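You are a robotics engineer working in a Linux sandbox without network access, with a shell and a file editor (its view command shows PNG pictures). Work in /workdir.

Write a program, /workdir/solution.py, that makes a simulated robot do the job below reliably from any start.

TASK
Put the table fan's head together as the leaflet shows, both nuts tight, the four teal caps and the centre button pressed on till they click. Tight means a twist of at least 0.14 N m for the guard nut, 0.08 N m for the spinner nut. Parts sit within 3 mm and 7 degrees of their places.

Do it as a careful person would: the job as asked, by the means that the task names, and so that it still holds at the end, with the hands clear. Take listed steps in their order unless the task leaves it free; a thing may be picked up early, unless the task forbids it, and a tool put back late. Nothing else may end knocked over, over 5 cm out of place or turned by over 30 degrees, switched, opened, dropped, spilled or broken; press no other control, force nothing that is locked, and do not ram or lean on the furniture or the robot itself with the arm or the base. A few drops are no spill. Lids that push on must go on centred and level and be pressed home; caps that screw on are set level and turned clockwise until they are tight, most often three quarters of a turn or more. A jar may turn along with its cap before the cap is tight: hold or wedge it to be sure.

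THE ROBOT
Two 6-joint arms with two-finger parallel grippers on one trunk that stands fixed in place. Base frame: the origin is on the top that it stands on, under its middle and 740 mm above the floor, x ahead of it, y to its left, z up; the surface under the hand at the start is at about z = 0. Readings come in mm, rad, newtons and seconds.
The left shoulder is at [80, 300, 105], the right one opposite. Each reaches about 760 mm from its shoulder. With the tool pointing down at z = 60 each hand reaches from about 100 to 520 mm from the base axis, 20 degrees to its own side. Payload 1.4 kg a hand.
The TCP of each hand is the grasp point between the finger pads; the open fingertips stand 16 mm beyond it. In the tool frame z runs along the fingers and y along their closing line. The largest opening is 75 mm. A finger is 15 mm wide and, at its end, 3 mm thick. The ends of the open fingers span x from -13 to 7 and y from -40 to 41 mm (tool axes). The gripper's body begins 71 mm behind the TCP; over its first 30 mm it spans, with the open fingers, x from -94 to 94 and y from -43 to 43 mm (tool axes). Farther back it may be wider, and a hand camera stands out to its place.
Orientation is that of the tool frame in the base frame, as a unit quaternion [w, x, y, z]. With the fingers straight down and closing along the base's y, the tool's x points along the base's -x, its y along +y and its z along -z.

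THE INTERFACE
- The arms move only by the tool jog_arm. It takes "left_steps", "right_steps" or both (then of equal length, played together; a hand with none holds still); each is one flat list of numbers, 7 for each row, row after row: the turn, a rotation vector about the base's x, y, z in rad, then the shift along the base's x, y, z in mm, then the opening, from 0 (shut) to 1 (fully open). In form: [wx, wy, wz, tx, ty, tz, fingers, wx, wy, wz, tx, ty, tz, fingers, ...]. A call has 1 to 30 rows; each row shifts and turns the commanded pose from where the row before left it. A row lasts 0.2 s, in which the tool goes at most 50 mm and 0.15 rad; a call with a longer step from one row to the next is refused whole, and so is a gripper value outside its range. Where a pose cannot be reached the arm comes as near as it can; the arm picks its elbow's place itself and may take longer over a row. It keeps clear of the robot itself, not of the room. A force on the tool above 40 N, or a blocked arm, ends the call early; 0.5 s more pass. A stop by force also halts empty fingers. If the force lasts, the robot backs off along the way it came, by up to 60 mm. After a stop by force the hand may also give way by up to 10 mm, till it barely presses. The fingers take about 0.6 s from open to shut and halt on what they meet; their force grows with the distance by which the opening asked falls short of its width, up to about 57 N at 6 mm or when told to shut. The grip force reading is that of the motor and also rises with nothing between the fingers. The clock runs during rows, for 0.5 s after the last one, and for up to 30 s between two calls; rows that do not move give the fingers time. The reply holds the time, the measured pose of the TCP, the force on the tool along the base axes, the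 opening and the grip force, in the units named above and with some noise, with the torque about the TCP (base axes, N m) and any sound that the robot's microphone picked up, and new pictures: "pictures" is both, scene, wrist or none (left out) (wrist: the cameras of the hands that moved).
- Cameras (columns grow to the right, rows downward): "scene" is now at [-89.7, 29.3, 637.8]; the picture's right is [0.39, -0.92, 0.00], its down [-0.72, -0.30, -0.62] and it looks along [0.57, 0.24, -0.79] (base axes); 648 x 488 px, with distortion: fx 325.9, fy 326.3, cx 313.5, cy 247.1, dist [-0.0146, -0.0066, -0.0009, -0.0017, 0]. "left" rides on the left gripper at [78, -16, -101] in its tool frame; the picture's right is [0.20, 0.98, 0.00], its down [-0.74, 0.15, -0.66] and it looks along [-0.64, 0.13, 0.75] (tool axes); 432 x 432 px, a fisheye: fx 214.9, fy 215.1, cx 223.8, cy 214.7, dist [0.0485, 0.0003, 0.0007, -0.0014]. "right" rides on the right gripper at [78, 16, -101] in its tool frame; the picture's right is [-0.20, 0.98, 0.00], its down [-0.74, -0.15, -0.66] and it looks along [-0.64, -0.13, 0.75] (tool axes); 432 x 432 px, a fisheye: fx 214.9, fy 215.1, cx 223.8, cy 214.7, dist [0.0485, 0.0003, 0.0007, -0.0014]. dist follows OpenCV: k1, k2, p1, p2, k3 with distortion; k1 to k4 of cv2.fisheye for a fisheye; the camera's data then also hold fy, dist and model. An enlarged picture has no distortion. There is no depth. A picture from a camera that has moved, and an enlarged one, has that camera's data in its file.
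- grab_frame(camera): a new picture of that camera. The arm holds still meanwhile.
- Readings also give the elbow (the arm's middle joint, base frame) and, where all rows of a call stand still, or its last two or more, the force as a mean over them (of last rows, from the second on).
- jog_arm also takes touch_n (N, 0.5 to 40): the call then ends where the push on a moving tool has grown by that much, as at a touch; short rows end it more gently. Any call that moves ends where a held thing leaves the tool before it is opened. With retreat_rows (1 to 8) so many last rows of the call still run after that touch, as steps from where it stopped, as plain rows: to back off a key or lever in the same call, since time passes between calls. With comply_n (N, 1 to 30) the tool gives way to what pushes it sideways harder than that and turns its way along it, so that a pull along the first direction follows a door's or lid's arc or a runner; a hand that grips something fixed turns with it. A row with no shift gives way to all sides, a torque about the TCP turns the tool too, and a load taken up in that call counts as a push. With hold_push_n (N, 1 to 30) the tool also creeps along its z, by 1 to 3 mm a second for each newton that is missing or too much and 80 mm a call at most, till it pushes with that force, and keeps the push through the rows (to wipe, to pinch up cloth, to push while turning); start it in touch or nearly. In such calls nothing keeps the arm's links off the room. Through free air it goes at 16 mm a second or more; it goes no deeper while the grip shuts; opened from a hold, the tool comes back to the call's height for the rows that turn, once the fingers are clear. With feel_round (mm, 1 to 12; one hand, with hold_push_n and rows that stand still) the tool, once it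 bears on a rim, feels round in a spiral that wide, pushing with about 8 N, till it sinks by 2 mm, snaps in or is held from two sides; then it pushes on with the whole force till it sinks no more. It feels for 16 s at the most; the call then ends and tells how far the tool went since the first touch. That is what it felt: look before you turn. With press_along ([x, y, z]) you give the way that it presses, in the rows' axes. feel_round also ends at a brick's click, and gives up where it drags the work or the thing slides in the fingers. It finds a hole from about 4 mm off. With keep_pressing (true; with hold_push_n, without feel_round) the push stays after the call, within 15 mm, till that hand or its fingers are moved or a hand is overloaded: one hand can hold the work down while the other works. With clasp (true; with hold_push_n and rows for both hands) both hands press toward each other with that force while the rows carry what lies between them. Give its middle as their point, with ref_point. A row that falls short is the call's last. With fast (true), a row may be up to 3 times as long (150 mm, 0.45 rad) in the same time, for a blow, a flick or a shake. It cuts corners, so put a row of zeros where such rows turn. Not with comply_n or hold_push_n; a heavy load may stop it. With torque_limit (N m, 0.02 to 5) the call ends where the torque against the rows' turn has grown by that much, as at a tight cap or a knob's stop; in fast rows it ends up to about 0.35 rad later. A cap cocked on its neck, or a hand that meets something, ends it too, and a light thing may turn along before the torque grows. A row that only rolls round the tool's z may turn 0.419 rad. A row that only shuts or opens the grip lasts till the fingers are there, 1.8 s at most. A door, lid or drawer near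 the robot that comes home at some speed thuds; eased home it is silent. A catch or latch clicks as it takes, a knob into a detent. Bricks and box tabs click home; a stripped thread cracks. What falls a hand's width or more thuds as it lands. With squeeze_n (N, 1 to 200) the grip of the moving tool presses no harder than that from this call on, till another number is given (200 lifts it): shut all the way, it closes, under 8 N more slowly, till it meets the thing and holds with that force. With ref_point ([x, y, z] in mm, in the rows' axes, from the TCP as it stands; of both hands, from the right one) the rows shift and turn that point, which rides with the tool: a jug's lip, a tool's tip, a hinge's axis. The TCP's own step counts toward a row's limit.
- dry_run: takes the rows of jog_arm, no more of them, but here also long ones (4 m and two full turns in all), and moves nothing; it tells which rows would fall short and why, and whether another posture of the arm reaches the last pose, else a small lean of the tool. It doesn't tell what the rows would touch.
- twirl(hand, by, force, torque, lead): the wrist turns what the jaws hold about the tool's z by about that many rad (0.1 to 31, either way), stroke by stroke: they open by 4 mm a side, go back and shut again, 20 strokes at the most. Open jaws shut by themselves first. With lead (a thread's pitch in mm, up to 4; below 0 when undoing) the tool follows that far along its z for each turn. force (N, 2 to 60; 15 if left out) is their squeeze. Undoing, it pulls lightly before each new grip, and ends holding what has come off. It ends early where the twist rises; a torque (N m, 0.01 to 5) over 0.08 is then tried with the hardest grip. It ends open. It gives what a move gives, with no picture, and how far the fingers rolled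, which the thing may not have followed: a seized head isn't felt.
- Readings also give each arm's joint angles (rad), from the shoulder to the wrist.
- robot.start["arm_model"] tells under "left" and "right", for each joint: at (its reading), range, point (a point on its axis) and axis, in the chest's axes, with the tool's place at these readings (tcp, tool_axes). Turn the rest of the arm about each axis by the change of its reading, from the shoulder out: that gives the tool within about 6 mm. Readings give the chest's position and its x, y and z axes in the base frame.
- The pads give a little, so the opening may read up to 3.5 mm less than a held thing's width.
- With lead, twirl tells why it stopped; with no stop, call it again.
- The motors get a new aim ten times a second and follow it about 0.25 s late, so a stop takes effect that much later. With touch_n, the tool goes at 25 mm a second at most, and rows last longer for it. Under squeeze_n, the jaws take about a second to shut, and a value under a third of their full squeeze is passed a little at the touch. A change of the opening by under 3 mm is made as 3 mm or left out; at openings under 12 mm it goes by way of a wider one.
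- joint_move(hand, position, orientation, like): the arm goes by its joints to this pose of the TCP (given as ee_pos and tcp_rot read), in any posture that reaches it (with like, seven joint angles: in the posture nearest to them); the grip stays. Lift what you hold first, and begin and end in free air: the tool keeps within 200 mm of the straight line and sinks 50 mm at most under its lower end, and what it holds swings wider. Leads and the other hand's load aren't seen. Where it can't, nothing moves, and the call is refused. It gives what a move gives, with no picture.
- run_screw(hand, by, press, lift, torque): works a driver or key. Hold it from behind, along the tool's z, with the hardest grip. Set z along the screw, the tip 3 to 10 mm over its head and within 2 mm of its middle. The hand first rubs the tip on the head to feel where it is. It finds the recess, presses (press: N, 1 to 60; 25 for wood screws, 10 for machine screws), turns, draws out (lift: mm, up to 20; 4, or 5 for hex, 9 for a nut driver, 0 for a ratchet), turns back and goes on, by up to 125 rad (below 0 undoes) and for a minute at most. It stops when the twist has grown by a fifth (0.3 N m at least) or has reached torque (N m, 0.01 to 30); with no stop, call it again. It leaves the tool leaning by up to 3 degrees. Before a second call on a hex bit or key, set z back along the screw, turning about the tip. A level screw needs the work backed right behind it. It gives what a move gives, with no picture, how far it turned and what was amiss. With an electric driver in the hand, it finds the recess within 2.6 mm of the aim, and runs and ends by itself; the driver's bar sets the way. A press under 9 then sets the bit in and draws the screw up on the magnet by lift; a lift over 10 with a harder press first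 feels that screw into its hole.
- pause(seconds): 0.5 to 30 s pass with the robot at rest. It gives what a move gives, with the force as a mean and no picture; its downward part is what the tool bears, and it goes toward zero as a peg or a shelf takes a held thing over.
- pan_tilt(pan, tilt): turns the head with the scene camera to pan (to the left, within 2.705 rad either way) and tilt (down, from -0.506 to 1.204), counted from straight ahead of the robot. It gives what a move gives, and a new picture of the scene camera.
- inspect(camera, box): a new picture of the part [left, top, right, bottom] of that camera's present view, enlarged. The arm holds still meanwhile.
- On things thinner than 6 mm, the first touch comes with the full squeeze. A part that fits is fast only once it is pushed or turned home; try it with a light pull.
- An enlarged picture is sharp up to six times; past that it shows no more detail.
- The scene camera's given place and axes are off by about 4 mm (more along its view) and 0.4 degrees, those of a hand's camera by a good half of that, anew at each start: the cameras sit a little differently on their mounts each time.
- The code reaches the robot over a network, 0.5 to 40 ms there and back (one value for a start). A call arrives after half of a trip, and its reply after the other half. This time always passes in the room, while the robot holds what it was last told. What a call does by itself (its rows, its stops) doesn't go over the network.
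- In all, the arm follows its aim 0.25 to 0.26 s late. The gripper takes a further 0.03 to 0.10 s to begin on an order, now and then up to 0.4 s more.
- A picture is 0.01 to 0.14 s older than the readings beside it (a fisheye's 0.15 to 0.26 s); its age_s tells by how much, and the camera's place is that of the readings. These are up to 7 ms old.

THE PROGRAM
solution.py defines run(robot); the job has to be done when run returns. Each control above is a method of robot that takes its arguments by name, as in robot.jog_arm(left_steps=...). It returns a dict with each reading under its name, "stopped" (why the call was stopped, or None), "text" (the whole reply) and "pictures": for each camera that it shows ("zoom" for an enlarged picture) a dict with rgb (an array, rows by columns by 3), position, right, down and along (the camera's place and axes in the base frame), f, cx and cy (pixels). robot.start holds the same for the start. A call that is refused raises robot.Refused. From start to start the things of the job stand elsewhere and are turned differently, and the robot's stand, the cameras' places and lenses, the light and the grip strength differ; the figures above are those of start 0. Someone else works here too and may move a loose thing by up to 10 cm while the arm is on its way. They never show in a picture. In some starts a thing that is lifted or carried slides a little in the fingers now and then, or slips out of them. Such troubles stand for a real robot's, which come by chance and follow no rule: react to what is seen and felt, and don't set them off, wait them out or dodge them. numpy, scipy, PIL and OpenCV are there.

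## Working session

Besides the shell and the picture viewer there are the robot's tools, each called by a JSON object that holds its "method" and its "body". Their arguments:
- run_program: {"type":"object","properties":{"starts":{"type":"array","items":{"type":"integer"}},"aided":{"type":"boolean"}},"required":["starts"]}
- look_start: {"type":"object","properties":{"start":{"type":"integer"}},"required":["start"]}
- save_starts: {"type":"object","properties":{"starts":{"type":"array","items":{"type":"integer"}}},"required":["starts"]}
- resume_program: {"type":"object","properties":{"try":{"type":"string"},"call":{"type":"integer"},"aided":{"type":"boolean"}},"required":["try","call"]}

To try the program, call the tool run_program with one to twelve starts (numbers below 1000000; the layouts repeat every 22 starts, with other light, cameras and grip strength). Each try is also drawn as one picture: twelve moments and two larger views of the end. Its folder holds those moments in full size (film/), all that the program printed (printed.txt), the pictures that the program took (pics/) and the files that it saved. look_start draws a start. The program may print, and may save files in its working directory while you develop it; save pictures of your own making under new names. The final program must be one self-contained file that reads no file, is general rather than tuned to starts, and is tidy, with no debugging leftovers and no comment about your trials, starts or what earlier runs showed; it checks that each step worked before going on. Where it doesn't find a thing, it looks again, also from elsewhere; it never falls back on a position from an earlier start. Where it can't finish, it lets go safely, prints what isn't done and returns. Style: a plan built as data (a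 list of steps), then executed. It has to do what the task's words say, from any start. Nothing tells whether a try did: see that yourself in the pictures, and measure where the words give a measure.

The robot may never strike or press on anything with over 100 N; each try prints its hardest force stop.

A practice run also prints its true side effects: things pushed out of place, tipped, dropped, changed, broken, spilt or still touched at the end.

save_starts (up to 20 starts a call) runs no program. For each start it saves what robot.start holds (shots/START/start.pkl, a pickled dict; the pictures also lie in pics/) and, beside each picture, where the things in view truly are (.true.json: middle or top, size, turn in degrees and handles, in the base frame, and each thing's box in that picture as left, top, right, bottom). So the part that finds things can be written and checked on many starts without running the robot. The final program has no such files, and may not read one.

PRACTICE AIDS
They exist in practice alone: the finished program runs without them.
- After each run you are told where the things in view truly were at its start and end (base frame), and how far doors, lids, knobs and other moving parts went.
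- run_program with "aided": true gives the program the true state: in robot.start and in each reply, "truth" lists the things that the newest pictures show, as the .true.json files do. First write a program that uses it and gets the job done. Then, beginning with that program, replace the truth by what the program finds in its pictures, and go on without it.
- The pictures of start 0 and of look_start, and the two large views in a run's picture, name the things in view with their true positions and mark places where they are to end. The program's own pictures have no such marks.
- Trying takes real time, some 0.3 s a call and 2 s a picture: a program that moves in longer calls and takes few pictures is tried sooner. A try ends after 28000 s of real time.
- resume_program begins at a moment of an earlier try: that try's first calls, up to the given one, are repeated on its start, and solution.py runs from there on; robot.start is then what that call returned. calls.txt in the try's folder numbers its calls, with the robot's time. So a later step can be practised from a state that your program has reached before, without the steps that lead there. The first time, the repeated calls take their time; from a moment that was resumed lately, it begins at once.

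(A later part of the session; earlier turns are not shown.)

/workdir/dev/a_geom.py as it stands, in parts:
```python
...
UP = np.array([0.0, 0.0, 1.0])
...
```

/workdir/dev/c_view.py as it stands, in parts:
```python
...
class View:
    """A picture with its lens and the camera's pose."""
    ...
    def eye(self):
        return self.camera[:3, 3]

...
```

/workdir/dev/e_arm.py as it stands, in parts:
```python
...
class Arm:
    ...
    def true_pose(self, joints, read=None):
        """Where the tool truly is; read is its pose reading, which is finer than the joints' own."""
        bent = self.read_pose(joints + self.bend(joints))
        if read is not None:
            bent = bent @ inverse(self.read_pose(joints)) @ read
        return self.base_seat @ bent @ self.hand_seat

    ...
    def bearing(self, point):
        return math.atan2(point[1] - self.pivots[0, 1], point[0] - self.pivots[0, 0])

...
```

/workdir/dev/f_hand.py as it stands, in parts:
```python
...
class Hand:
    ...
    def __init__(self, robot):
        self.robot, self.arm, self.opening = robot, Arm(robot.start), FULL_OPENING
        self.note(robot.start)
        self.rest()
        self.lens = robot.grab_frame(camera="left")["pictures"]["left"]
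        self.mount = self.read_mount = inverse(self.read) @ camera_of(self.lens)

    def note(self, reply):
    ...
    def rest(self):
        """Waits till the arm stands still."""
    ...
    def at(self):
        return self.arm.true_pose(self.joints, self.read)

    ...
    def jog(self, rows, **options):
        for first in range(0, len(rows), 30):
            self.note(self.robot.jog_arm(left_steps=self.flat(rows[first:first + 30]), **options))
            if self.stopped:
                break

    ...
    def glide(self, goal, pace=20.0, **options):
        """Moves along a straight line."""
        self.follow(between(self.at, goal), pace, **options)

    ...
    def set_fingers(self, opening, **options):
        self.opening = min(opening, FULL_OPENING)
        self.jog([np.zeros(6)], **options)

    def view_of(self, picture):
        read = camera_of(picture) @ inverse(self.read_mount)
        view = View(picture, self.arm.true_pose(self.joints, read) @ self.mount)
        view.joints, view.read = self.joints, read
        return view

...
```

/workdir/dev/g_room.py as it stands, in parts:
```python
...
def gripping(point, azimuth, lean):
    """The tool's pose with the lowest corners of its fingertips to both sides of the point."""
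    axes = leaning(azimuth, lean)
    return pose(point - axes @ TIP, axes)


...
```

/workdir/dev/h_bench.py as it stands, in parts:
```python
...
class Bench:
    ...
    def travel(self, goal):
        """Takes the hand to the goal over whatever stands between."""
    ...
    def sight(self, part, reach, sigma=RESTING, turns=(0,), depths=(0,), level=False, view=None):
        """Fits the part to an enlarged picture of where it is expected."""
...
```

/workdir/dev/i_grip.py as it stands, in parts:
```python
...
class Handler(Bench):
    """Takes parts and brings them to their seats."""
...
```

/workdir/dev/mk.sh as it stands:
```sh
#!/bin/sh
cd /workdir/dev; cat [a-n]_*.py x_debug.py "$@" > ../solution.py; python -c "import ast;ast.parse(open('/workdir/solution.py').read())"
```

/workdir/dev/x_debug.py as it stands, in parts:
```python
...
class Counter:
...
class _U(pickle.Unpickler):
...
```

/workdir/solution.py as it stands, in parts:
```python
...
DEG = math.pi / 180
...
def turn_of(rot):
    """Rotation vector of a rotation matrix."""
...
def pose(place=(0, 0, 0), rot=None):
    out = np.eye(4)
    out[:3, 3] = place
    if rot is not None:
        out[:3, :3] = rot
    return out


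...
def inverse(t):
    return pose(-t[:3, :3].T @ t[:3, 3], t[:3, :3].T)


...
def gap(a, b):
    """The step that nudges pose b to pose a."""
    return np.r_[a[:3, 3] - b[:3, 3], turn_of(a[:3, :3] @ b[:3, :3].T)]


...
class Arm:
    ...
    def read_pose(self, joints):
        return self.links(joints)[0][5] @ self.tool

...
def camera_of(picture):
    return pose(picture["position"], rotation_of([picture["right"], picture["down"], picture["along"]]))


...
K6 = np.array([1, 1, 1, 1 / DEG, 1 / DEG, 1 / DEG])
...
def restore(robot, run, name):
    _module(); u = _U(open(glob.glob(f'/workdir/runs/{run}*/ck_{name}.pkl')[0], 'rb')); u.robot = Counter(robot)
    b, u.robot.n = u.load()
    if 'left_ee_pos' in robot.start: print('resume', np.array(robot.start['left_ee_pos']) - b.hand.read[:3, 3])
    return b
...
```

```bash
cd /workdir/dev; cat h_bench.py i_grip.py x_debug.py x2.py
```

```text
# ---------------------------------------------------------------- looking and moving among the parts

RESTING = (6, 6, 1.5, 0.01, 0.01, 0.3)


class Bench:
    """The hand among the parts."""

    def __init__(self, robot):
        self.robot, self.hand, self.bulk = robot, Hand(robot), HandBulk()
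        self.arm, self.parts, self.held, self.in_hand = self.hand.arm, [], None, None

    def others(self, *left_out):
        return [part for part in self.parts if part is not self.held and part not in left_out]

    def moving_points(self):
        points = self.bulk.points(max(self.hand.opening, self.hand.width))
        if self.held:
            points = np.vstack([points, carry(self.in_hand, skin(self.held.kind.mesh, 9.0))])
        return points

    def room_along(self, path, points, rings):
        """The least clearance of the tool's points, from the rings and the board, on a path of joint readings."""
        least = 30.0
        for start, end in zip(path, path[1:]):
            count = 1 + int(np.abs(end - start) @ [50, 50, 35, 20, 15, 10])
            for k in range(count + 1):
                there = carry(self.arm.true_pose(start + (end - start) * k / count), points)
                least = min(least, clearance(there, rings), there[:, 2].min() - BOARD)
        return least

    def allowed(self, path):
        """Whether the robot agrees to the path of joint readings."""
        stops = [start + (end - start) * k / 4 for start, end in zip(path, path[1:]) for k in range(4)] + [path[-1]]
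        poses = [self.arm.read_pose(joints) for joints in stops]
        try:
            text = self.robot.dry_run(left_steps=self.hand.flat([gap(b, a) for a, b in zip(poses, poses[1:])]))["text"]
        except self.robot.Refused:
            return False
        return "fall short" not in text

    def raised(self, tool, joints, height):
        """Joint readings with the fingertips at least that high, leaning more or drawn back where need be."""
        tip, (azimuth, lean) = carry(tool, TIP), stance_of(tool)
        if tip[2] >= height:
            return joints
        for more, back in ((0, 0), (5, 0), (10, 0), (15, 10), (10, 30), (20, 30), (10, 60), (25, 60), (15, 100)):
            point = np.r_[tip[:2], height] - back * heading(self.arm.bearing(tip))
            found = self.arm.solve(gripping(point, azimuth, lean + more * DEG), joints, 0.02)
            if found is not None:
                return found
        return None

    def travel(self, goal):
        """Takes the hand to the goal over whatever stands between."""
        here, there = self.hand.here(), self.arm.solve(goal, self.arm.home)
        if there is None:
            raise Trouble("a pose is out of reach")
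        points, rings = self.moving_points(), rings_of(self.others())
        wanted = min(12.0, *(0.8 * self.room_along([joints, joints], points, rings) for joints in (here, there)))
        for height in (0, 60, 90, 120, 150, 175, 200, 230):
            path = [here, self.raised(self.hand.at, here, height), self.raised(goal, there, height), there]
            if all(joints is not None for joints in path) and self.room_along(path, points, rings) >= wanted and self.allowed(path):
                break
        else:
            raise Trouble("no free way for the hand")
        self.hand.jog([row for row in self.hand.rows(path, 20.0 if self.held else 35.0) if row.any()] or [np.zeros(6)])
        if self.hand.stopped:
            raise Trouble(f"the arm was stopped: {self.hand.stopped}")

    def screens(self, part):
        """The fingers and the parts that may hide some of this one from the camera."""
        eye, found = (self.hand.at @ self.hand.mount)[:3, 3], [self.hand.fingers()]
        middle, size = part.ball
        for other in self.parts:
            centre, radius = other.ball
            share = np.clip((centre - eye) @ (middle - eye) / np.sum((middle - eye) ** 2), 0, 1)
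            if other is not part and np.linalg.norm(eye + share * (middle - eye) - centre) < radius + share * size:
                found.append(other.screen)
        return found

    def sight(self, part, reach, sigma=RESTING, turns=(0,), depths=(0,), level=False, view=None):
        """Fits the part to an enlarged picture of where it is expected."""
        mesh = part.kind.mesh
        view = view or self.hand.zoom(carry(part.at, mesh.points), reach + 2)
        if view is None:
            return Fit(part.at, np.zeros((6, 6)), 0.0, 0), None
        guesses = [shifted(part.at, (part.place - view.eye) * depth) @ upright((0, 0, 0), angle) for angle in turns for depth in depths]
        screens = self.screens(part)
        fit = locate(view, mesh, guesses, reach, sigma, screens, level)
        show(view, [(mesh, fit.at)], part.kind.name, fit, screens)
        return fit, view

    def find_fingers(self):
        """Corrects the camera's mount by where the fingers show in its pictures; tells whether they did."""
        hand, mesh, sigma = self.hand, finger_mesh(self.hand.width), (3, 3, 3, 1e-5, 1e-5, 1e-5)
        tips = [carry(hand.at, [(x, side * (hand.width / 2 + 3), z) for x in (-20, 7) for z in (-20, 16)]) for side in (-1, 1)]
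        both, *each = [hand.zoom(points) for points in (np.vstack(tips), *tips)]
        fit = locate(both, mesh, [shifted(hand.at, (hand.at[:3, 3] - both.eye) * k) for k in (0, -0.02, 0.02)], 6, sigma)
        fit = refine(each, mesh, fit.at, hand.at, sigma, reaches=(8, 6, 4, 3))
        for view in each: show(view, [(mesh, fit.at)], "fingers", fit)
        if fit.quality > 0.35:
            hand.mount = inverse(fit.at) @ both.camera
        return fit.quality > 0.35

    def calibrate(self, housing):
        """Learns the arm's errors from the housing, seen in several postures."""
        out = heading(self.arm.bearing(housing.place))
        for number, (along, beside, height, swing, lean) in enumerate(CALIBRATION_STANCES):
            point = housing.place + along * out + beside * np.cross(UP, out) + height * UP
            self.travel(gripping(point, self.arm.bearing(point) + swing * DEG, lean * DEG))
            first = len(self.arm.sightings) < 3
            if not self.arm.sightings:
                self.find_fingers()
            fit, view = self.sight(housing, 36 if not self.arm.sightings else 16 if first else 6, (10, 10, 10, 0.1, 0.1, 0.1),
                                   depths=(0, -0.03, 0.03, -0.06, 0.06) if first else (0,))
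            if fit.quality > 0.45:
                self.arm.learn(view.joints, view.read, fit, housing.at)


CALIBRATION_STANCES = [(-110, 100, 165, 0, 25), (-10, 0, 160, 0, 35), (0, 0, 145, 40, 35), (0, 0, 145, -40, 35), (0, 0, 180, 0, 50),
                       (-45, 0, 130, 0, 18), (65, -15, 170, 15, 45), (-75, 40, 100, -30, 25), (-60, -50, 130, 35, 28)]


# ---------------------------------------------------------------- taking and setting parts

HELD = (1.5, 1.5, 1.5, 0.04, 0.04, 0.04)


class Grip:
    """Where the fingertips take a part (one of the points, in its frame), how wide it is there, and the best lean."""

    def __init__(self, points, width, lean, squeeze, spare=14.0):
        self.points, self.width, self.lean, self.squeeze = np.array(points, float), width, lean * DEG, squeeze
        self.opening = width + spare


GRIPS = {
    REAR_GUARD: Grip([at + 35.5 * UP for at in PIN_PLACES], 6, 40, 200, 22),
    GUARD_NUT: Grip([(0, 0, 2.5)], 39, 30, 30),
    SPACER: Grip([(0, 0, 2)], 15, 30, 25),
    PROPELLER: Grip([(0, 0, 13)], 30, 32, 40),
    SPINNER_NUT: Grip([(0, 0, 3)], 25, 30, 30),
    FRONT_GUARD: Grip([(0, 0, 37.5)], 44, 33, 40),
    CAP: Grip([(0, 0, 4)], 15, 33, 25),
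    BUTTON: Grip([(0, 0, 7)], 34, 33, 25),
}


class Seat:
    """Where a part belongs on its host, how far above that it is brought in, and the turn after which it fits again."""

    def __init__(self, host, place, rise, period=None):
        self.host, self.local, self.rise, self.period = host, pose(place), rise, period

    @property
    def at(self):
        return self.host.at @ self.local


class Handler(Bench):
    """Takes parts and brings them to their seats."""

    def merit(self, tool, rise, points, rings):
        """How well the tool can stand here and rise; None if it cannot."""
        merit = 0.0
        for height in (rise, 0):
            joints = self.arm.solve(shifted(tool, height * UP), self.arm.home, 0.03)
            if joints is None:
                return None
            merit += 10 * min(self.arm.room(joints), 0.25)
        there = carry(tool, points)
        low = there[np.linalg.norm(there - carry(tool, TIP), axis=1) > 60, 2].min() - BOARD
        room = min(low, *(clearance(there + height * UP, rings, 12) for height in (0, 15, 30, 50, 75)))
        swing = wrap(stance_of(tool)[0] - self.arm.bearing(tool[:3, 3]))
        return merit + room - 1.5 * abs(swing) if room > 3 else None

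    def set_ways(self, kind, in_hand, seat, rings):
        """The tool's poses that put a part on its seat, the best first, each with its merit."""
        if seat.period:
            turns = np.arange(0, 2 * math.pi - 0.01, seat.period)
        else:
            tool = seat.at @ inverse(in_hand)
            turns = self.arm.bearing(seat.at[:3, 3]) - stance_of(tool)[0] + np.arange(-60, 61, 15) * DEG
        points = self.bulk.points(GRIPS[kind].opening)
        tools = [seat.at @ upright((0, 0, 0), angle) @ inverse(in_hand) for angle in turns]
        ways = [(self.merit(tool, seat.rise, points, rings), tool) for tool in tools]
        return sorted((way for way in ways if way[0] is not None), key=lambda way: -way[0])

    def take_ways(self, part, seat, rings):
        """The tool's poses that take a part so that it can be put on the seat, the best first, each with its merit."""
        grip, ways = GRIPS[part.kind], []
        points, seat_rings = self.bulk.points(grip.opening), rings_of(self.others(part))
        for lean in grip.lean + np.array([0, 4, 8, 12, 16, 19, 22, 25]) * DEG:
            onward = None
            for point in carry(part.at, grip.points):
                for swing in np.arange(-75, 76, 15) * DEG:
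                    tool = gripping(point, self.arm.bearing(point) + swing, lean)
                    merit = self.merit(tool, 15, points, rings)
                    if merit is None:
                        continue
                    if onward is None or seat.period:
                        onward = self.set_ways(part.kind, inverse(tool) @ part.at, seat, seat_rings)
                    if onward:
                        ways.append((merit + onward[0][0] - 0.3 * (lean - grip.lean) / DEG, tool))
        return sorted(ways, key=lambda way: -way[0])

    def take(self, part, seat):
        """Takes the part and lifts it off the board."""
        hand, grip = self.hand, GRIPS[part.kind]
        for merit, tool in self.take_ways(part, seat, rings_of(self.others(part)))[:12]:
            low = self.arm.solve(tool, self.arm.home)
            if self.allowed([hand.here(), self.raised(tool, low, 100), low]):
                break
        else:
            raise Trouble(f"no way to take the {part.kind.name}")
        say('take', part.kind.name, f'merit {merit:.1f}', np.array(stance_of(tool)) / DEG)
        point, stance = carry(inverse(part.at) @ tool, TIP), stance_of(tool)
        hand.opening = grip.opening
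        self.travel(self.arm.true_pose(self.raised(tool, low, carry(tool, TIP)[2] + 32)))
        for reach, rise in ((10, 15), (3, 0)):
            fit, view = self.sight(part, reach, level=True)
            say(' seen', f'{fit.quality:.2f}', gap(fit.at, part.at) * K6)
            if fit.quality < 0.4:
                raise Trouble(f"the {part.kind.name} is not where it was")
            part.at = upright(fit.at[:3, 3], yaw_of(fit.at))
            hand.settle(gripping(carry(part.at, point) + rise * UP, *stance), 0.7 if rise == 0 else 2.0, 1.0 if rise == 0 else 3.0)
        state(self, ' down')
        hand.set_fingers(0, squeeze_n=grip.squeeze)
        state(self, ' shut')
        self.held, self.in_hand = part, inverse(hand.at) @ part.at
        hand.glide(shifted(hand.at, 15 * UP), 6.0)
        state(self, ' lifted')
        self.check_hold()

    def check_hold(self, reach=3.0):
        """Finds how the held part sits in the fingers."""
        part = self.held
        self.hand.rest()
        part.at = self.hand.at @ self.in_hand
        fit, view = self.sight(part, reach, HELD)
        say(' held', f'{fit.quality:.2f}', gap(fit.at, part.at) * K6)
        if fit.quality > 0.35:
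            part.at, self.in_hand = fit.at, inverse(view.camera @ inverse(self.hand.mount)) @ fit.at
        return fit, view

    def seen_seat(self, seat, close):
        """The seat's pose as it shows from here, in a picture of its host and in the close one."""
        host, sigma = seat.host, (1.5, 1.5, 1.5, 0.01, 0.01, 0.02)
        fit, view = self.sight(host, 3, sigma)
        say(' host', f'{fit.quality:.2f}', gap(fit.at, host.at) * K6)
        if fit.quality < 0.35:
            return seat.at
        fit = refine([view, close], host.kind.mesh, fit.at, host.at, sigma, self.screens(host), (3, 2))
        say(' host', f'{fit.quality:.2f}', gap(fit.at, host.at) * K6)
        return fit.at @ seat.local

    def line_up(self, seat, angle, rise, within=0.5, tries=4):
        """Brings the held part, turned by the angle, over its seat by sight; gives its pose on the seat."""
        for attempt in range(tries + 1):
            fit, close = self.check_hold()
            home = self.seen_seat(seat, close) @ upright((0, 0, 0), angle)
            if not seat.period:
                home = home @ upright((0, 0, 0), yaw_of(inverse(home) @ self.held.at))
            miss = gap(home @ pose(rise * UP), self.held.at)
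            say(' miss', miss * K6)
            if attempt == tries or math.hypot(*miss[:2]) < within and abs(miss[2]) < 1.5 and np.linalg.norm(miss[3:]) < DEG:
                return home
            self.hand.settle(home @ pose(rise * UP) @ inverse(self.in_hand), 0.6 * within, 1.2, 2)

    def bring(self, seat):
        """Carries the held part to above its seat; gives the angle at which it is to go on."""
        ways = self.set_ways(self.held.kind, self.in_hand, seat, rings_of(self.others()))
        if not ways:
            raise Trouble(f"no way to set the {self.held.kind.name}")
        self.travel(shifted(ways[0][1], seat.rise * UP))
        return yaw_of(inverse(seat.at) @ ways[0][1] @ self.in_hand)

    def release(self):
        """Opens the fingers and lifts them off."""
        part, hand = self.held, self.hand
        part.at = hand.at @ self.in_hand
        hand.set_fingers(GRIPS[part.kind].opening)
        self.held = None
        state(self, ' open')
        hand.glide(shifted(hand.at, 22 * UP), 8.0)


import os, pickle, time
np.set_printoptions(formatter={'float': lambda v: f'{v:.2f}'}, linewidth=200)
K6 = np.array([1, 1, 1, 1 / DEG, 1 / DEG, 1 / DEG])
SHOWN = [0]
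def say(*a): print(*a)
def show(view, items, name, fit=None, screens=()):
    os.makedirs('dbg', exist_ok=True); SHOWN[0] += 1; k = 1.5
    im = cv2.resize((255 * (view.rgb[..., ::-1] / 255.) ** 0.75).astype(np.uint8), None, fx=k, fy=k, interpolation=cv2.INTER_CUBIC)
    for (mesh, at), col in zip(items, [(0, 0, 255), (0, 255, 255), (255, 0, 255), (255, 255, 0)] * 9):
        c = Contour(view, mesh, at, screens, 5.0)
        for u in (c.pixels + 0.5) * k - 0.5: cv2.circle(im, tuple(np.rint(u * 16).astype(int)), 13, col, -1, cv2.LINE_AA, 4)
    cv2.putText(im, f'{SHOWN[0]} {name} ' + (f'q{fit.quality:.2f} n{fit.count}' if fit else ''), (4, 18), 0, 0.6, (255, 255, 0), 2)
    cv2.imwrite(f'dbg/{SHOWN[0]:03d}.jpg', im, [1, 88])
    pickle.dump(dict(rgb=view.rgb, camera=view.camera, focal=view.focal, middle=view.middle, fisheye=view.fisheye, name=name, ats=[a for _, a in items], screens=[a for _, a in screens]), open(f'dbg/{SHOWN[0]:03d}.pkl', 'wb'))
class Counter:
    def __init__(s, robot, n=0): s.r, s.n, s.start, s.Refused = robot, n, robot.start, robot.Refused
    def __getattr__(s, k):
        f = getattr(s.r, k)
        def g(**kw):
            s.n += 1
            return f(**kw)
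        return g
KINDS = {'fan housing': HOUSING, 'rear guard': REAR_GUARD, 'front guard': FRONT_GUARD, 'fan propeller': PROPELLER, 'guard nut': GUARD_NUT,
         'spinner nut': SPINNER_NUT, 'shaft spacer': SPACER, 'guard cap': CAP, 'centre button': BUTTON}
def true_parts(truth):
    return [Part(KINDS[t['name']], upright(t['centre'][:2] + [t['foot_top_z'][0]], t['yaw'] * DEG)) for t in truth if t['name'] in KINDS]
import sys, types, glob
def _module():
    m = types.ModuleType(__name__); m.__dict__.update(globals()); sys.modules[__name__] = m
class _P(pickle.Pickler):
    def persistent_id(s, o):
        if isinstance(o, Kind): return ('kind', o.name)
        if isinstance(o, Counter): return ('robot', '')
class _U(pickle.Unpickler):
    def persistent_load(s, p):
        return s.robot if p[0] == 'robot' else {k.name: k for k in globals().values() if isinstance(k, Kind)}[p[1]]
def checkpoint(b, name):
    _module(); _P(open(f'ck_{name}.pkl', 'wb')).dump((b, b.robot.n)); print('checkpoint', name, b.robot.n)
def restore(robot, run, name):
    _module(); u = _U(open(glob.glob(f'/workdir/runs/{run}*/ck_{name}.pkl')[0], 'rb')); u.robot = Counter(robot)
    b, u.robot.n = u.load()
    if 'left_ee_pos' in robot.start: print('resume', np.array(robot.start['left_ee_pos']) - b.hand.read[:3, 3])
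    return b
def state(b, tag=''):
    h = b.hand; az, ln = stance_of(h.at)
    print(f'{tag} t{h.reply["t"]:.0f} tip', carry(h.at, TIP), f'az{az / DEG:.1f} lean{ln / DEG:.1f} w{h.width} g{h.reply["left_gripper_force"]}', 'F', h.force, 'M', h.moment, h.stopped or '', h.reply.get('sound') or '')
def run(robot):
    robot = Counter(robot); b = Handler(robot); h = b.hand
    b.parts = true_parts(robot.start['truth']); P = {p.kind.name: p for p in b.parts}; H = P['housing']; G = P['rear guard']; N = P['guard nut']
    b.calibrate(H); print('mount', h.read_mount[:3, 3], h.mount[:3, 3]); print(b.arm.fix[:12] / DEG, b.arm.fix[12:] * np.tile(K6, 2))
    checkpoint(b, 'cal')
    seat = Seat(H, (440 - 510, 262 - 100, 0) * np.array([-1, -1, 1]), 15)
    b.take(N, seat); a = b.bring(seat); h.settle(seat.at @ upright((0, 0, -0.5), a) @ inverse(b.in_hand)); b.check_hold(); b.release()
    fit, v = b.sight(N, 4); say('nut', fit.quality, gap(fit.at, seat.at) * K6); N.at = fit.at
    checkpoint(b, 'relay')
    seat = Seat(H, 62 * UP, 60, 90 * DEG)
    b.take(G, seat); a = b.bring(seat)
    b.line_up(seat, a, 60, 2.0); h.glide(shifted(h.at, -38 * UP), 8); home = b.line_up(seat, a, 20, 1.0); h.glide(shifted(h.at, -14 * UP), 4); home = b.line_up(seat, a, 6, 0.4)
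    checkpoint(b, 'rear_hover')
    h.glide(shifted(home @ inverse(b.in_hand), -2 * UP), 2); state(b, 'down'); b.line_up(seat, a, 0, tries=0)
    checkpoint(b, 'rear_down')
    b.release()
    fit, v = b.sight(G, 3, HELD); say('guard', fit.quality, gap(fit.at, b.seen_seat(seat, v) @ upright((0, 0, 0), a)) * K6); G.at = fit.at
    checkpoint(b, 'rear_done')
```

```bash
cd /workdir/runs/014_start0; ls; ls pics | head -8; head -30 calls.txt | cut -c1-260; cat printed.txt; cat pics/$(ls pics | grep zoom.json | tail -1)
```

```text
calls.txt
ck_cal.pkl
ck_rear_done.pkl
ck_rear_down.pkl
ck_rear_hover.pkl
ck_relay.pkl
dbg
film
film.png
pics
printed.txt
solution.py
000_left.json
000_left.png
000_right.json
000_right.png
000_scene.json
000_scene.png
002_left.json
002_left.png
1 1.0 s pause
2 1.1 s grab_frame
3 1.1 s dry_run
4 2.5 s jog_arm
5 3.5 s pause
6 4.5 s pause
7 4.5 s inspect
8 4.6 s inspect
9 4.6 s inspect
10 4.8 s inspect
11 5.0 s dry_run
12 6.7 s jog_arm
13 7.8 s pause
14 7.8 s inspect
15 8.0 s dry_run
16 9.7 s jog_arm
17 10.7 s pause
18 11.8 s pause
19 11.8 s inspect
20 12.0 s dry_run
21 14.9 s jog_arm
22 16.0 s pause
23 17.0 s pause
24 17.0 s inspect
25 17.1 s dry_run
26 19.1 s jog_arm
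27 20.1 s pause
28 20.1 s inspect
29 20.2 s dry_run
30 21.8 s jog_arm
mount [77.29 -15.76 -99.88] [77.85 -14.11 -100.15]
[-0.06 -0.31 -0.24 -0.65 -1.55 1.06 0.00 0.05 0.12 0.21 0.11 0.00] [0.34 1.85 -0.47 0.30 -0.50 0.51 -2.85 0.59 0.22 0.14 -0.03 -0.04]
checkpoint cal 46
take guard nut merit 34.0 [-12.45 30.00]
 seen 0.59 [-0.60 0.91 -0.27 0.08 0.07 0.05]
 seen 0.48 [0.56 0.47 -0.04 -0.09 -0.30 -0.20]
 down t44 tip [489.43 206.16 13.09] az-12.4 lean29.9 w52.9 g0.6 F [-0.70 -0.70 0.40] M [0.02 0.04 0.00]  
 shut t45 tip [489.90 205.53 13.02] az-12.6 lean30.2 w37.8 g28.2 F [0.40 -1.00 0.70] M [0.01 0.03 -0.02]  
 lifted t47 tip [487.38 207.00 21.12] az-12.6 lean29.4 w37.8 g28.2 F [0.30 -0.20 -0.20] M [-0.02 -0.01 0.04]  
 held 0.44 [-0.40 -1.05 0.40 0.07 -0.45 0.51]
 held 0.49 [-0.32 -0.15 -0.79 0.01 0.04 -0.01]
 open t63 tip [440.79 260.55 13.25] az-5.7 lean30.1 w52.9 g0.1 F [-1.80 -0.50 3.80] M [0.06 -0.01 0.03]  
nut 0.5207877461706784 [1.20 0.45 0.39 0.11 -0.06 7.63]
checkpoint relay 82
take rear guard merit 29.8 [-28.20 52.00]
 seen 0.73 [-1.15 -0.46 -1.11 0.15 -0.04 -0.19]
 seen 0.69 [0.20 0.71 0.15 0.14 0.07 0.08]
 down t89 tip [709.64 147.75 46.74] az-28.3 lean52.0 w28.8 g0.1 F [-3.80 1.40 -0.10] M [-0.04 0.00 -0.01]  
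 shut t90 tip [710.54 147.07 48.20] az-28.2 lean52.3 w4.5 g57.2 F [0.90 -0.80 0.80] M [-0.01 0.00 -0.01]  
 lifted t91 tip [707.67 147.76 58.02] az-28.3 lean51.4 w4.5 g56.9 F [-0.40 -0.70 -1.30] M [0.04 0.06 -0.03]  
 held 0.65 [0.73 0.93 -0.12 0.42 -0.12 0.72]
 held 0.70 [-0.07 -0.15 -1.14 -0.01 -0.13 -0.16]
 host 0.82 [-0.22 -0.51 1.02 -0.01 -0.11 -0.07]
 host 0.82 [-0.23 -0.51 1.03 -0.00 -0.11 -0.07]
 miss [-0.56 -2.34 5.63 -0.63 -0.36 -0.14]
 held 0.68 [-0.59 -0.32 -1.19 -0.01 -0.01 -0.23]
 host 0.79 [0.46 0.18 1.08 0.03 -0.12 0.00]
 host 0.79 [0.45 0.19 1.10 0.01 -0.13 0.01]
 miss [1.45 1.07 1.27 0.09 -0.17 0.45]
 held 0.64 [-0.67 -0.18 -1.40 0.05 -0.11 -0.15]
 host 0.73 [0.21 0.83 0.78 0.05 -0.13 0.03]
 host 0.70 [0.15 0.84 0.80 0.05 -0.11 0.04]
 miss [2.56 0.43 -6.15 0.33 0.24 0.39]
 held 0.68 [-0.59 0.05 -1.17 0.08 0.03 -0.17]
 host 0.78 [-0.39 -0.42 1.13 0.06 -0.07 -0.09]
 host 0.74 [-0.41 -0.41 1.11 0.07 -0.06 -0.09]
 miss [-0.17 -1.47 2.85 -0.06 -0.16 -0.01]
 held 0.65 [-0.74 0.16 -1.35 0.03 0.04 -0.13]
 host 0.74 [-0.66 -0.92 1.17 0.05 -0.10 -0.14]
 host 0.70 [-0.69 -0.91 1.18 0.04 -0.10 -0.15]
 miss [-0.16 -0.23 1.58 -0.18 0.01 0.12]
 held 0.68 [-0.73 -0.19 -1.43 0.06 -0.00 -0.16]
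 host 0.78 [-0.50 -0.67 0.98 0.04 -0.10 -0.09]
 host 0.74 [-0.53 -0.67 0.99 0.03 -0.09 -0.10]
 miss [2.19 0.08 1.96 -0.08 -0.16 0.10]
 held 0.68 [-0.72 -0.12 -1.53 0.09 -0.01 -0.07]
 host 0.75 [-0.07 0.46 0.91 0.05 -0.08 0.05]
 host 0.72 [-0.12 0.46 0.88 0.06 -0.06 0.03]
 miss [-0.58 1.66 1.12 0.16 0.44 0.23]
 held 0.64 [-0.57 0.07 -1.29 -0.02 -0.04 -0.24]
 host 0.74 [-0.28 -0.35 0.92 0.03 -0.07 -0.08]
 host 0.73 [-0.37 -0.32 0.95 0.03 -0.06 -0.09]
 miss [-0.49 1.09 -1.85 0.17 0.58 0.12]
 held 0.65 [-0.53 -0.13 -1.52 -0.02 -0.00 -0.09]
 host 0.71 [-0.08 0.13 0.89 0.01 -0.03 0.00]
 host 0.69 [-0.11 0.11 0.88 0.00 -0.03 0.00]
 miss [1.17 0.74 2.81 -0.10 -0.19 0.22]
 held 0.66 [-0.33 0.09 -1.60 0.05 0.02 -0.10]
 host 0.73 [0.34 0.94 1.00 0.03 -0.05 0.07]
 host 0.72 [0.33 0.92 1.00 0.02 -0.05 0.07]
 miss [0.74 0.85 2.38 -0.06 -0.12 0.24]
 held 0.65 [-0.71 -0.15 -1.44 0.06 0.04 -0.19]
 host 0.78 [0.19 0.32 1.08 0.02 -0.02 0.02]
 host 0.75 [0.17 0.31 1.09 0.01 -0.04 0.02]
 miss [0.48 -0.60 1.26 0.14 -0.08 0.17]
 held 0.67 [-0.59 -0.02 -1.33 -0.01 0.07 -0.14]
 host 0.76 [-0.63 -0.78 0.98 0.05 -0.07 -0.13]
 host 0.74 [-0.66 -0.80 0.97 0.02 -0.08 -0.14]
 miss [-0.18 -1.29 0.95 0.00 0.12 0.02]
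checkpoint rear_hover 193
down t153 tip [446.21 162.17 114.14] az-28.5 lean52.9 w4.5 g56.8 F [-1.60 0.50 1.40] M [0.00 0.01 0.00]  
 held 0.64 [-0.61 0.16 -1.17 0.01 0.02 -0.20]
 host 0.73 [-0.73 -1.02 0.89 0.01 -0.03 -0.13]
 host 0.71 [-0.75 -1.02 0.89 0.01 -0.04 -0.14]
 miss [-0.69 0.62 -2.55 -0.04 0.26 0.12]
checkpoint rear_down 197
 open t155 tip [447.85 161.90 114.59] az-28.4 lean53.7 w27.7 g0.0 F [-0.80 -0.30 -0.50] M [0.02 -0.01 -0.04]  
 host 0.68 [-0.56 -0.35 0.96 0.07 -0.04 -0.10]
 host 0.65 [-0.60 -0.34 0.98 0.07 -0.05 -0.10]
guard 0.5681818181818182 [0.19 0.03 -0.09 -0.01 0.05 -0.06]
checkpoint rear_done 203
{"position": [325.3, 212.1, 143.5], "right": [0.3601, 0.9222, -0.1407], "down": [-0.0088, 0.1542, 0.9881], "along": [0.9329, -0.3546, 0.0637], "f": 463.1, "cx": 278.8, "cy": 510.5, "age_s": 0.185}
```

```bash
cd /workdir/dev; cat tools.py; cat > /tmp/a.py <<'E'
import sys; sys.path.insert(0,'/workdir/dev')
exec(open('/workdir/solution.py').read())
import json
for n in range(6):
    s=pickle.load(open(f'/workdir/shots/{n}/start.pkl','rb'))
    w,x,y,z=s['left_tcp_rot']; read=pose(s['left_ee_pos'],Rotation.from_quat([x,y,z,w]).as_matrix())
    m=inverse(read)@camera_of(s['pictures']['left']); print(n,m[:3,3],turn_of(m[:3,:3])/DEG, s['left_tcp_rot'])
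class R: 
    start={}; Refused=Exception
for name in 'cal relay rear_hover rear_down rear_done'.split():
    b=restore(R(),'014',name); h=b.hand
    fs=sorted(glob.glob('/workdir/runs/014_start0/pics/*_zoom.json'))
    f=[f for f in fs if int(os.path.basename(f)[:3])<=b.robot.n][-1]
    m=inverse(h.read)@camera_of(json.load(open(f))); print(name,f[-14:],h.width,m[:3,3],turn_of(m[:3,:3])/DEG, gap(h.read,h.arm.read_pose(h.joints))*K6)
print(h.read_mount[:3,3],turn_of(h.read_mount[:3,:3])/DEG)
print(h.reply['text'])
E
python /tmp/a.py
```

```text
import sys,json,glob,pickle,os
def _load(*names):
    for n in names: exec(compile(open(f'/workdir/dev/{n}.py').read(),n+'.py','exec'),globals())
_load('a_geom','b_mesh','c_view','d_parts','e_arm','f_hand')
np.set_printoptions(precision=2,suppress=True,linewidth=170)
def load_view(path):
    c=json.load(open(path[:-4]+'.json')); c['rgb']=cv2.imread(path)[...,::-1].copy()
    R=Rotation.from_matrix(np.array([c['right'],c['down'],c['along']]).T).as_matrix()
    v=View(c,pose(c['position'],R)); v.name=os.path.basename(path)[:-4]; return v
def draw(view,items,k=2,screens=(),gain=1.3):
    im=cv2.resize(np.clip(view.rgb[...,::-1]*gain,0,255).astype(np.uint8),None,fx=k,fy=k,interpolation=cv2.INTER_CUBIC)
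    for (mesh,at),col in zip(items,[(0,0,255),(0,255,255),(255,0,255),(255,255,0)]*9):
        c=Contour(view,mesh,at,screens,4.0)
        for u in (c.pixels+0.5)*k-0.5: cv2.circle(im,tuple(np.rint(u*16).astype(int)),14,col,-1,cv2.LINE_AA,4)
    cv2.putText(im,getattr(view,'name',''),(4,16),0,0.55,(255,255,0),1)
    return im
def sheet(ims,cols,path='/workdir/pics/m.png'):
    h=max(i.shape[0] for i in ims); w=max(i.shape[1] for i in ims)
    W=np.zeros((h*((len(ims)+cols-1)//cols),w*cols,3),np.uint8)
    for i,im in enumerate(ims): W[(i//cols)*h:(i//cols)*h+im.shape[0],(i%cols)*w:(i%cols)*w+im.shape[1]]=im
    cv2.imwrite(path,W)
def dimfit(views,ats,build,P,free,reaches=(8,6,4,3,2,2),sig=None):
    """joint fit of per-view poses and shape parameters"""
    P=dict(P); ats=list(ats); P0=dict(P); nf=len(free)
    for reach in reaches:
        mesh=build(P); F=[]
        for v,at in zip(views,ats):
            c=Contour(v,mesh,at,(),3.0); off,cl=nearest_edges(v,c,reach); F.append((c,(c.pixels*c.normals).sum(1)+off,cl))
        def miss(mesh,ats):
            out=[]
            for v,at,(c,aim,cl) in zip(views,ats,F):
                a,b=mesh.points[c.ends[:,0]],mesh.points[c.ends[:,1]]
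                out.append((v.pixels(carry(at,a+(b-a)*c.share[:,None]))*c.normals).sum(1)-aim)
            return np.concatenate(out)
        cl=np.concatenate([f[2] for f in F]); m=miss(mesh,ats); J=[]
        for k in free:
            Q=dict(P);Q[k]+=1e-2; J.append((miss(build(Q),ats)-m)/1e-2)
        for i in range(len(ats)):
            for d in np.diag([1e-2]*3+[1e-4]*3):
                A=list(ats);A[i]=nudged(A[i],d); J.append((miss(mesh,A)-m)/d.max())
        J=np.stack(J,1); x=np.zeros(J.shape[1]); S=np.r_[np.full(nf,1.0),np.tile(sig if sig is not None else [.01]*3+[100]*3,len(ats))]
        for wd in (1,.7,.5,.4):
            r=m+J@x; w=cl/(1+(r/(wd*reach))**2)**2; H=J.T@(J*w[:,None])+np.diag(S); x-=np.linalg.solve(H,J.T@(w*r)+S*x)
        for k,d in zip(free,x): P[k]+=d
        ats=[nudged(a,x[nf+6*i:nf+6*i+6]) for i,a in enumerate(ats)]
    r=m+J@x; sd=np.sqrt(np.diag(np.linalg.inv(H)))
    print('q',np.mean((cl>.25)&(abs(r)<1.2)).round(2),{k:f'{P[k]:.2f}±{s:.2f}' for k,s in zip(free,sd)})
    return P,ats
def as_view(c):
    R=Rotation.from_matrix(np.array([c['right'],c['down'],c['along']]).T).as_matrix()
    return View(c,pose(c['position'],R))
def dbg_view(path):
    d=pickle.load(open(path,'rb'))
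    v=View(dict(rgb=d['rgb'],f=d['focal'][0],fy=d['focal'][1],cx=d['middle'][0],cy=d['middle'][1],model='fisheye' if d['fisheye'] else '',dist=d['fisheye']),d['camera'])
    v.name=os.path.basename(path)[:-4]+' '+d['name']; v.d=d; return v
0 [77.32 -15.71 -99.88] [-34.39 -27.89 74.77] [-0.012, 0.0, 1.0, -0.003]
1 [78.11 -17.00 -99.49] [-34.39 -27.97 74.73] [-0.01, 0.0, 1.0, -0.002]
2 [78.00 -17.50 -99.48] [-34.42 -27.88 74.66] [-0.009, 0.0, 1.0, -0.001]
3 [78.58 -17.16 -99.47] [-34.35 -27.95 74.65] [-0.014, 0.001, 1.0, -0.002]
4 [78.54 -17.21 -99.65] [-34.42 -27.96 74.60] [-0.01, 0.002, 1.0, -0.003]
5 [79.01 -15.90 -99.83] [-34.48 -28.00 74.67] [-0.009, 0.0, 1.0, -0.002]Traceback (most recent call last):
  File "/tmp/a.py", line 11, in <module>
    b=restore(R(),'014',name); h=b.hand
  File "<string>", line 1163, in restore
ModuleNotFoundError: No module named '<run_path>'
```

```bash
cd /workdir/dev; cat >> x_debug.py <<'E'
E
python - <<'E'
s=open('/workdir/dev/x_debug.py').read()
s=s.replace("class _U(pickle.Unpickler):\n","class _U(pickle.Unpickler):\n    def find_class(s, m, n):\n        return globals()[n] if m in ('<run_path>', '__main__') else super().find_class(m, n)\n")
open('/workdir/dev/x_debug.py','w').write(s)
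E
sh mk.sh x2.py; python /tmp/a.py | tail -n +7
```

```text
cal /041_zoom.json 75.0 [-23.13 -11.63 -46.29] [-36.70 -51.01 78.04] [-0.06 0.14 -0.02 -0.01 -0.06 -0.07]
relay /070_zoom.json 52.9 [32.50 -51.61 -69.00] [-31.35 -32.89 79.57] [0.43 0.30 0.73 -0.00 -0.14 0.07]
rear_hover /192_zoom.json 4.5 [78.72 -16.32 -99.21] [-33.78 -27.71 74.78] [-0.10 0.31 0.03 0.09 -0.03 -0.02]
rear_down /197_zoom.json 4.5 [76.97 -13.71 -102.13] [-33.85 -27.66 74.76] [0.15 0.24 0.29 0.01 -0.01 0.10]
rear_done /197_zoom.json 27.7 [93.58 -14.50 -91.79] [-33.45 -27.26 74.93] [-0.17 -0.14 -0.05 0.02 0.03 0.00]
[77.29 -15.76 -99.88] [-34.39 -27.86 74.69]
t: 158.6
left_ee_pos: [444.1, 165.1, 146.7]
left_tcp_rot: [0.436, 0.224, 0.866, -0.1]
left_force: [0.4, 0.2, -0.6]
left_mean force: [-0.29, 0.06, -0.36]
left_moment: [-0.02, -0.02, -0.02]
left_gripper_width: 27.7
left_gripper_force: 0.0
left_joint angles: [0.291, -0.099, 0.0, 2.073, 0.248, 1.421, -0.141]
left_elbow: [54.2, 302.0, 368.1]
right_ee_pos: [307.1, -297.3, 126.2]
right_tcp_rot: [-0.007, -0.003, 1.0, 0.002]
right_force: [-0.8, 0.3, -0.3]
right_mean force: [-0.07, -0.07, 0.02]
right_moment: [-0.02, 0.03, 0.02]
right_gripper_width: 75.0
right_gripper_force: 0.1
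right_joint angles: [0.007, 0.086, 0.0, 1.735, 1.337, 1.566, 0.0]
right_elbow: [103.0, -300.1, 368.0]
chest position: [0.0, -0.1, 104.8]
chest axes: [[1.0, 0.0, 0.0], [0.0, 1.0, 0.0], [0.0, 0.0, 1.0]]
head pan, tilt: [0.396, 0.902]
```

```bash
cd /workdir/dev; cat > x3.py <<'E'
def run(robot):
    robot = Counter(robot); b = Handler(robot); h = b.hand
    def probe(tag):
        h.rest()
        r = robot.grab_frame(camera='left'); m = inverse(h.read) @ camera_of(r['pictures']['left'])
        r2 = robot.inspect(camera='left', box=[180, 180, 260, 260]); m2 = inverse(h.read) @ camera_of(r2['pictures']['zoom'])
        print(tag, h.width, m[:3, 3], turn_of(m[:3, :3]) / DEG, m2[:3, 3], turn_of(m2[:3, :3]) / DEG, gap(h.read, h.arm.read_pose(h.joints)) * K6)
        return r
    r = probe('start'); print([k for k in r], r['text'][:300])
    for w in (50, 25, 5, 0, 75):
        h.set_fingers(w); probe('open')
    for p, az, ln in (((450, 200, 200), -20, 50), ((350, 250, 150), 20, 30), ((600, 250, 200), -20, 50)):
        h.glide(gripping(np.array(p), az * DEG, ln * DEG)); probe('pose')
        h.set_fingers(5); probe(' shut'); h.set_fingers(75)
E
sh mk.sh x3.py
```

```text
(no output)
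```

{"method": "run_program", "body": {"starts": [0], "aided": true}}

```text
start 0: the program ran to its end; ended at 38 s after 54 calls; force stops 0; side effects: none; picture: runs/015_start0/film.png
truly, at the start (base frame, mm): rear guard middle [775.0, 83.0, 35.0], turned -180.0 degrees; shaft spacer middle [535.0, 260.0, 24.0], turned -180.0 degrees; fan propeller middle [642.0, 231.0, 21.0], turned 180.0 degrees; front guard middle [221.0, 73.0, 32.0], turned 77.0 degrees; guard nut middle [490.0, 205.0, 17.0], turned 180.0 degrees; spinner nut middle [357.0, 158.0, 20.0], turned -179.0 degrees; guard cap middle [386.0, 199.0, 18.0], turned -38.0 degrees; guard cap middle [357.0, 261.0, 18.0], turned -67.0 degrees; guard cap middle [420.0, 123.0, 18.0], turned 45.0 degrees; guard cap middle [345.0, 224.0, 18.0], turned 142.0 degrees; centre button middle [228.0, 245.0, 18.0], turned 93.0 degrees; fan job board middle [510.0, 145.0, 21.0], turned 180.0 degrees; fan head leaflet middle [500.0, -171.0, 133.0], turned 177.0 degrees; fan housing middle [510.0, 100.0, 69.0], turned 180.0 degrees
truly, at the end (base frame, mm): rear guard middle [775.0, 83.0, 35.0], turned -180.0 degrees; shaft spacer middle [535.0, 260.0, 24.0], turned -180.0 degrees; fan propeller middle [642.0, 231.0, 21.0], turned 180.0 degrees; front guard middle [221.0, 73.0, 32.0], turned 77.0 degrees; guard nut middle [490.0, 205.0, 17.0], turned 180.0 degrees; spinner nut middle [357.0, 158.0, 20.0], turned -179.0 degrees; guard cap middle [386.0, 199.0, 18.0], turned -38.0 degrees; guard cap middle [357.0, 261.0, 18.0], turned -67.0 degrees; guard cap middle [420.0, 123.0, 18.0], turned 45.0 degrees; guard cap middle [345.0, 224.0, 18.0], turned 142.0 degrees; centre button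 middle [228.0, 245.0, 18.0], turned 93.0 degrees; fan head leaflet middle [500.0, -171.0, 133.0], turned 177.0 degrees; fan housing middle [510.0, 100.0, 69.0], turned 180.0 degrees; fan job board middle [510.0, 145.0, 21.0], turned 180.0 degrees
start 75.0 [77.29 -15.76 -99.88] [-34.39 -27.86 74.69] [77.29 -15.76 -99.88] [-34.39 -27.86 74.69] [0.10 -0.19 0.27 -0.07 -0.09 -0.00]
['stopped', 'text', 'taken', 'truth', 'pictures'] taken
open 50.1 [77.29 -15.76 -99.88] [-34.39 -27.86 74.70] [77.29 -15.76 -99.88] [-34.39 -27.86 74.70] [0.10 -0.29 0.27 -0.07 -0.09 -0.00]
open 24.9 [77.29 -15.76 -99.88] [-34.38 -27.87 74.71] [77.29 -15.76 -99.88] [-34.38 -27.87 74.71] [0.10 -0.29 0.27 -0.07 -0.09 -0.00]
open 5.9 [77.29 -15.86 -99.88] [-34.38 -27.87 74.71] [77.29 -15.86 -99.88] [-34.38 -27.87 74.71] [0.10 -0.29 0.27 -0.07 -0.09 -0.00]
open 0.0 [77.29 -15.86 -99.88] [-34.38 -27.87 74.71] [77.29 -15.86 -99.88] [-34.38 -27.87 74.71] [0.10 -0.29 0.27 -0.07 -0.09 -0.00]
open 75.0 [77.29 -15.86 -99.88] [-34.38 -27.87 74.71] [77.29 -15.86 -99.88] [-34.38 -27.87 74.71] [0.10 -0.29 0.27 -0.07 -0.09 -0.00]
pose 75.0 [78.48 -16.00 -99.58] [-34.25 -27.94 74.76] [78.48 -16.00 -99.58] [-34.25 -27.94 74.76] [-0.02 0.24 0.82 -0.02 -0.07 -0.00]
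 shut 4.2 [78.77 -15.50 -99.07] [-34.31 -27.96 74.75] [78.77 -15.50 -99.07] [-34.31 -27.96 74.75] [-0.07 -0.06 0.78 0.01 -0.04 0.01]
pose 75.0 [77.71 -16.35 -99.07] [-34.34 -27.99 74.78] [77.71 -16.35 -99.07] [-34.34 -27.99 74.78] [-0.17 0.31 0.15 0.02 0.07 0.01]
 shut 4.2 [77.63 -16.66 -99.08] [-34.40 -27.80 74.70] [77.63 -16.66 -99.08] [-34.40 -27.80 74.70] [-0.49 0.32 0.19 0.01 0.00 -0.12]
pose 74.8 [78.70 -16.04 -99.11] [-34.46 -27.93 74.72] [78.70 -16.04 -99.11] [-34.46 -27.93 74.72] [-0.04 0.50 0.04 -0.01 0.15 -0.10]
 shut 5.6 [78.57 -15.83 -99.36] [-34.32 -27.83 74.77] [78.57 -15.83 -99.36] [-34.32 -27.83 74.77] [0.28 0.67 1.06 -0.07 -0.13 -0.01]
```

```bash
cd /workdir/dev; python - <<'E'
s=open('f_hand.py').read()
s=s.replace("""        self.mount = self.read_mount = inverse(self.read) @ camera_of(self.lens)
""","""        self.mount = inverse(self.read) @ camera_of(self.lens)
""")
s=s.replace("""        read = camera_of(picture) @ inverse(self.read_mount)
        view = View(picture, self.arm.true_pose(self.joints, read) @ self.mount)
        view.joints, view.read = self.joints, read
""","""        view = View(picture, self.at @ self.mount)
        view.joints, view.read, view.told = self.joints, self.read, camera_of(picture)
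""")
open('f_hand.py','w').write(s)
E
cat > x3.py <<'E'
def run(robot):
    b = restore(robot, '014', 'rear_done'); h = b.hand; robot = b.robot
    P = {p.kind.name: p for p in b.parts}; H = P['housing']
    b.travel(gripping(H.place + 125 * UP, b.arm.bearing(H.place), 30 * DEG)); h.rest()
    cmd = np.zeros(6); r0 = h.read.copy(); q0 = h.joints.copy(); log = []
    def go(rows, tag, look=True):
        nonlocal cmd
        rows = [np.r_[r, np.zeros(6 - len(r))] for r in rows]
        h.jog(rows); cmd = cmd + np.sum(rows, 0); r1 = h.read; h.rest()
        fit, v = b.sight(H, 3, (3, 3, 3, 1e-3, 1e-3, 1e-3))
        print(tag, 'cmd', cmd[:3], 'first', gap(r1, r0)[:3] - cmd[:3], 'read-cmd', gap(h.read, r0)[:3] - cmd[:3], 'dq', np.rint((h.joints - q0) * 1000).astype(int), 'true-read', H.place - fit.at[:3, 3], 'cam', (inverse(h.read) @ v.told)[:3, 3])
    for k in range(4): go([(0, 0, 0)], 'zero')
    for k in range(6): go([(3, 3, 8), (0, 0, 0), (-3, -3, -8)], 'same')
    for ax in range(3):
        for s in (1, -1):
            for k in range(5): go([np.eye(3)[ax] * s * 0.7], 'xyz'[ax] + '+-'[s < 0])
E
sh mk.sh x3.py
```

```text
(no output)
```

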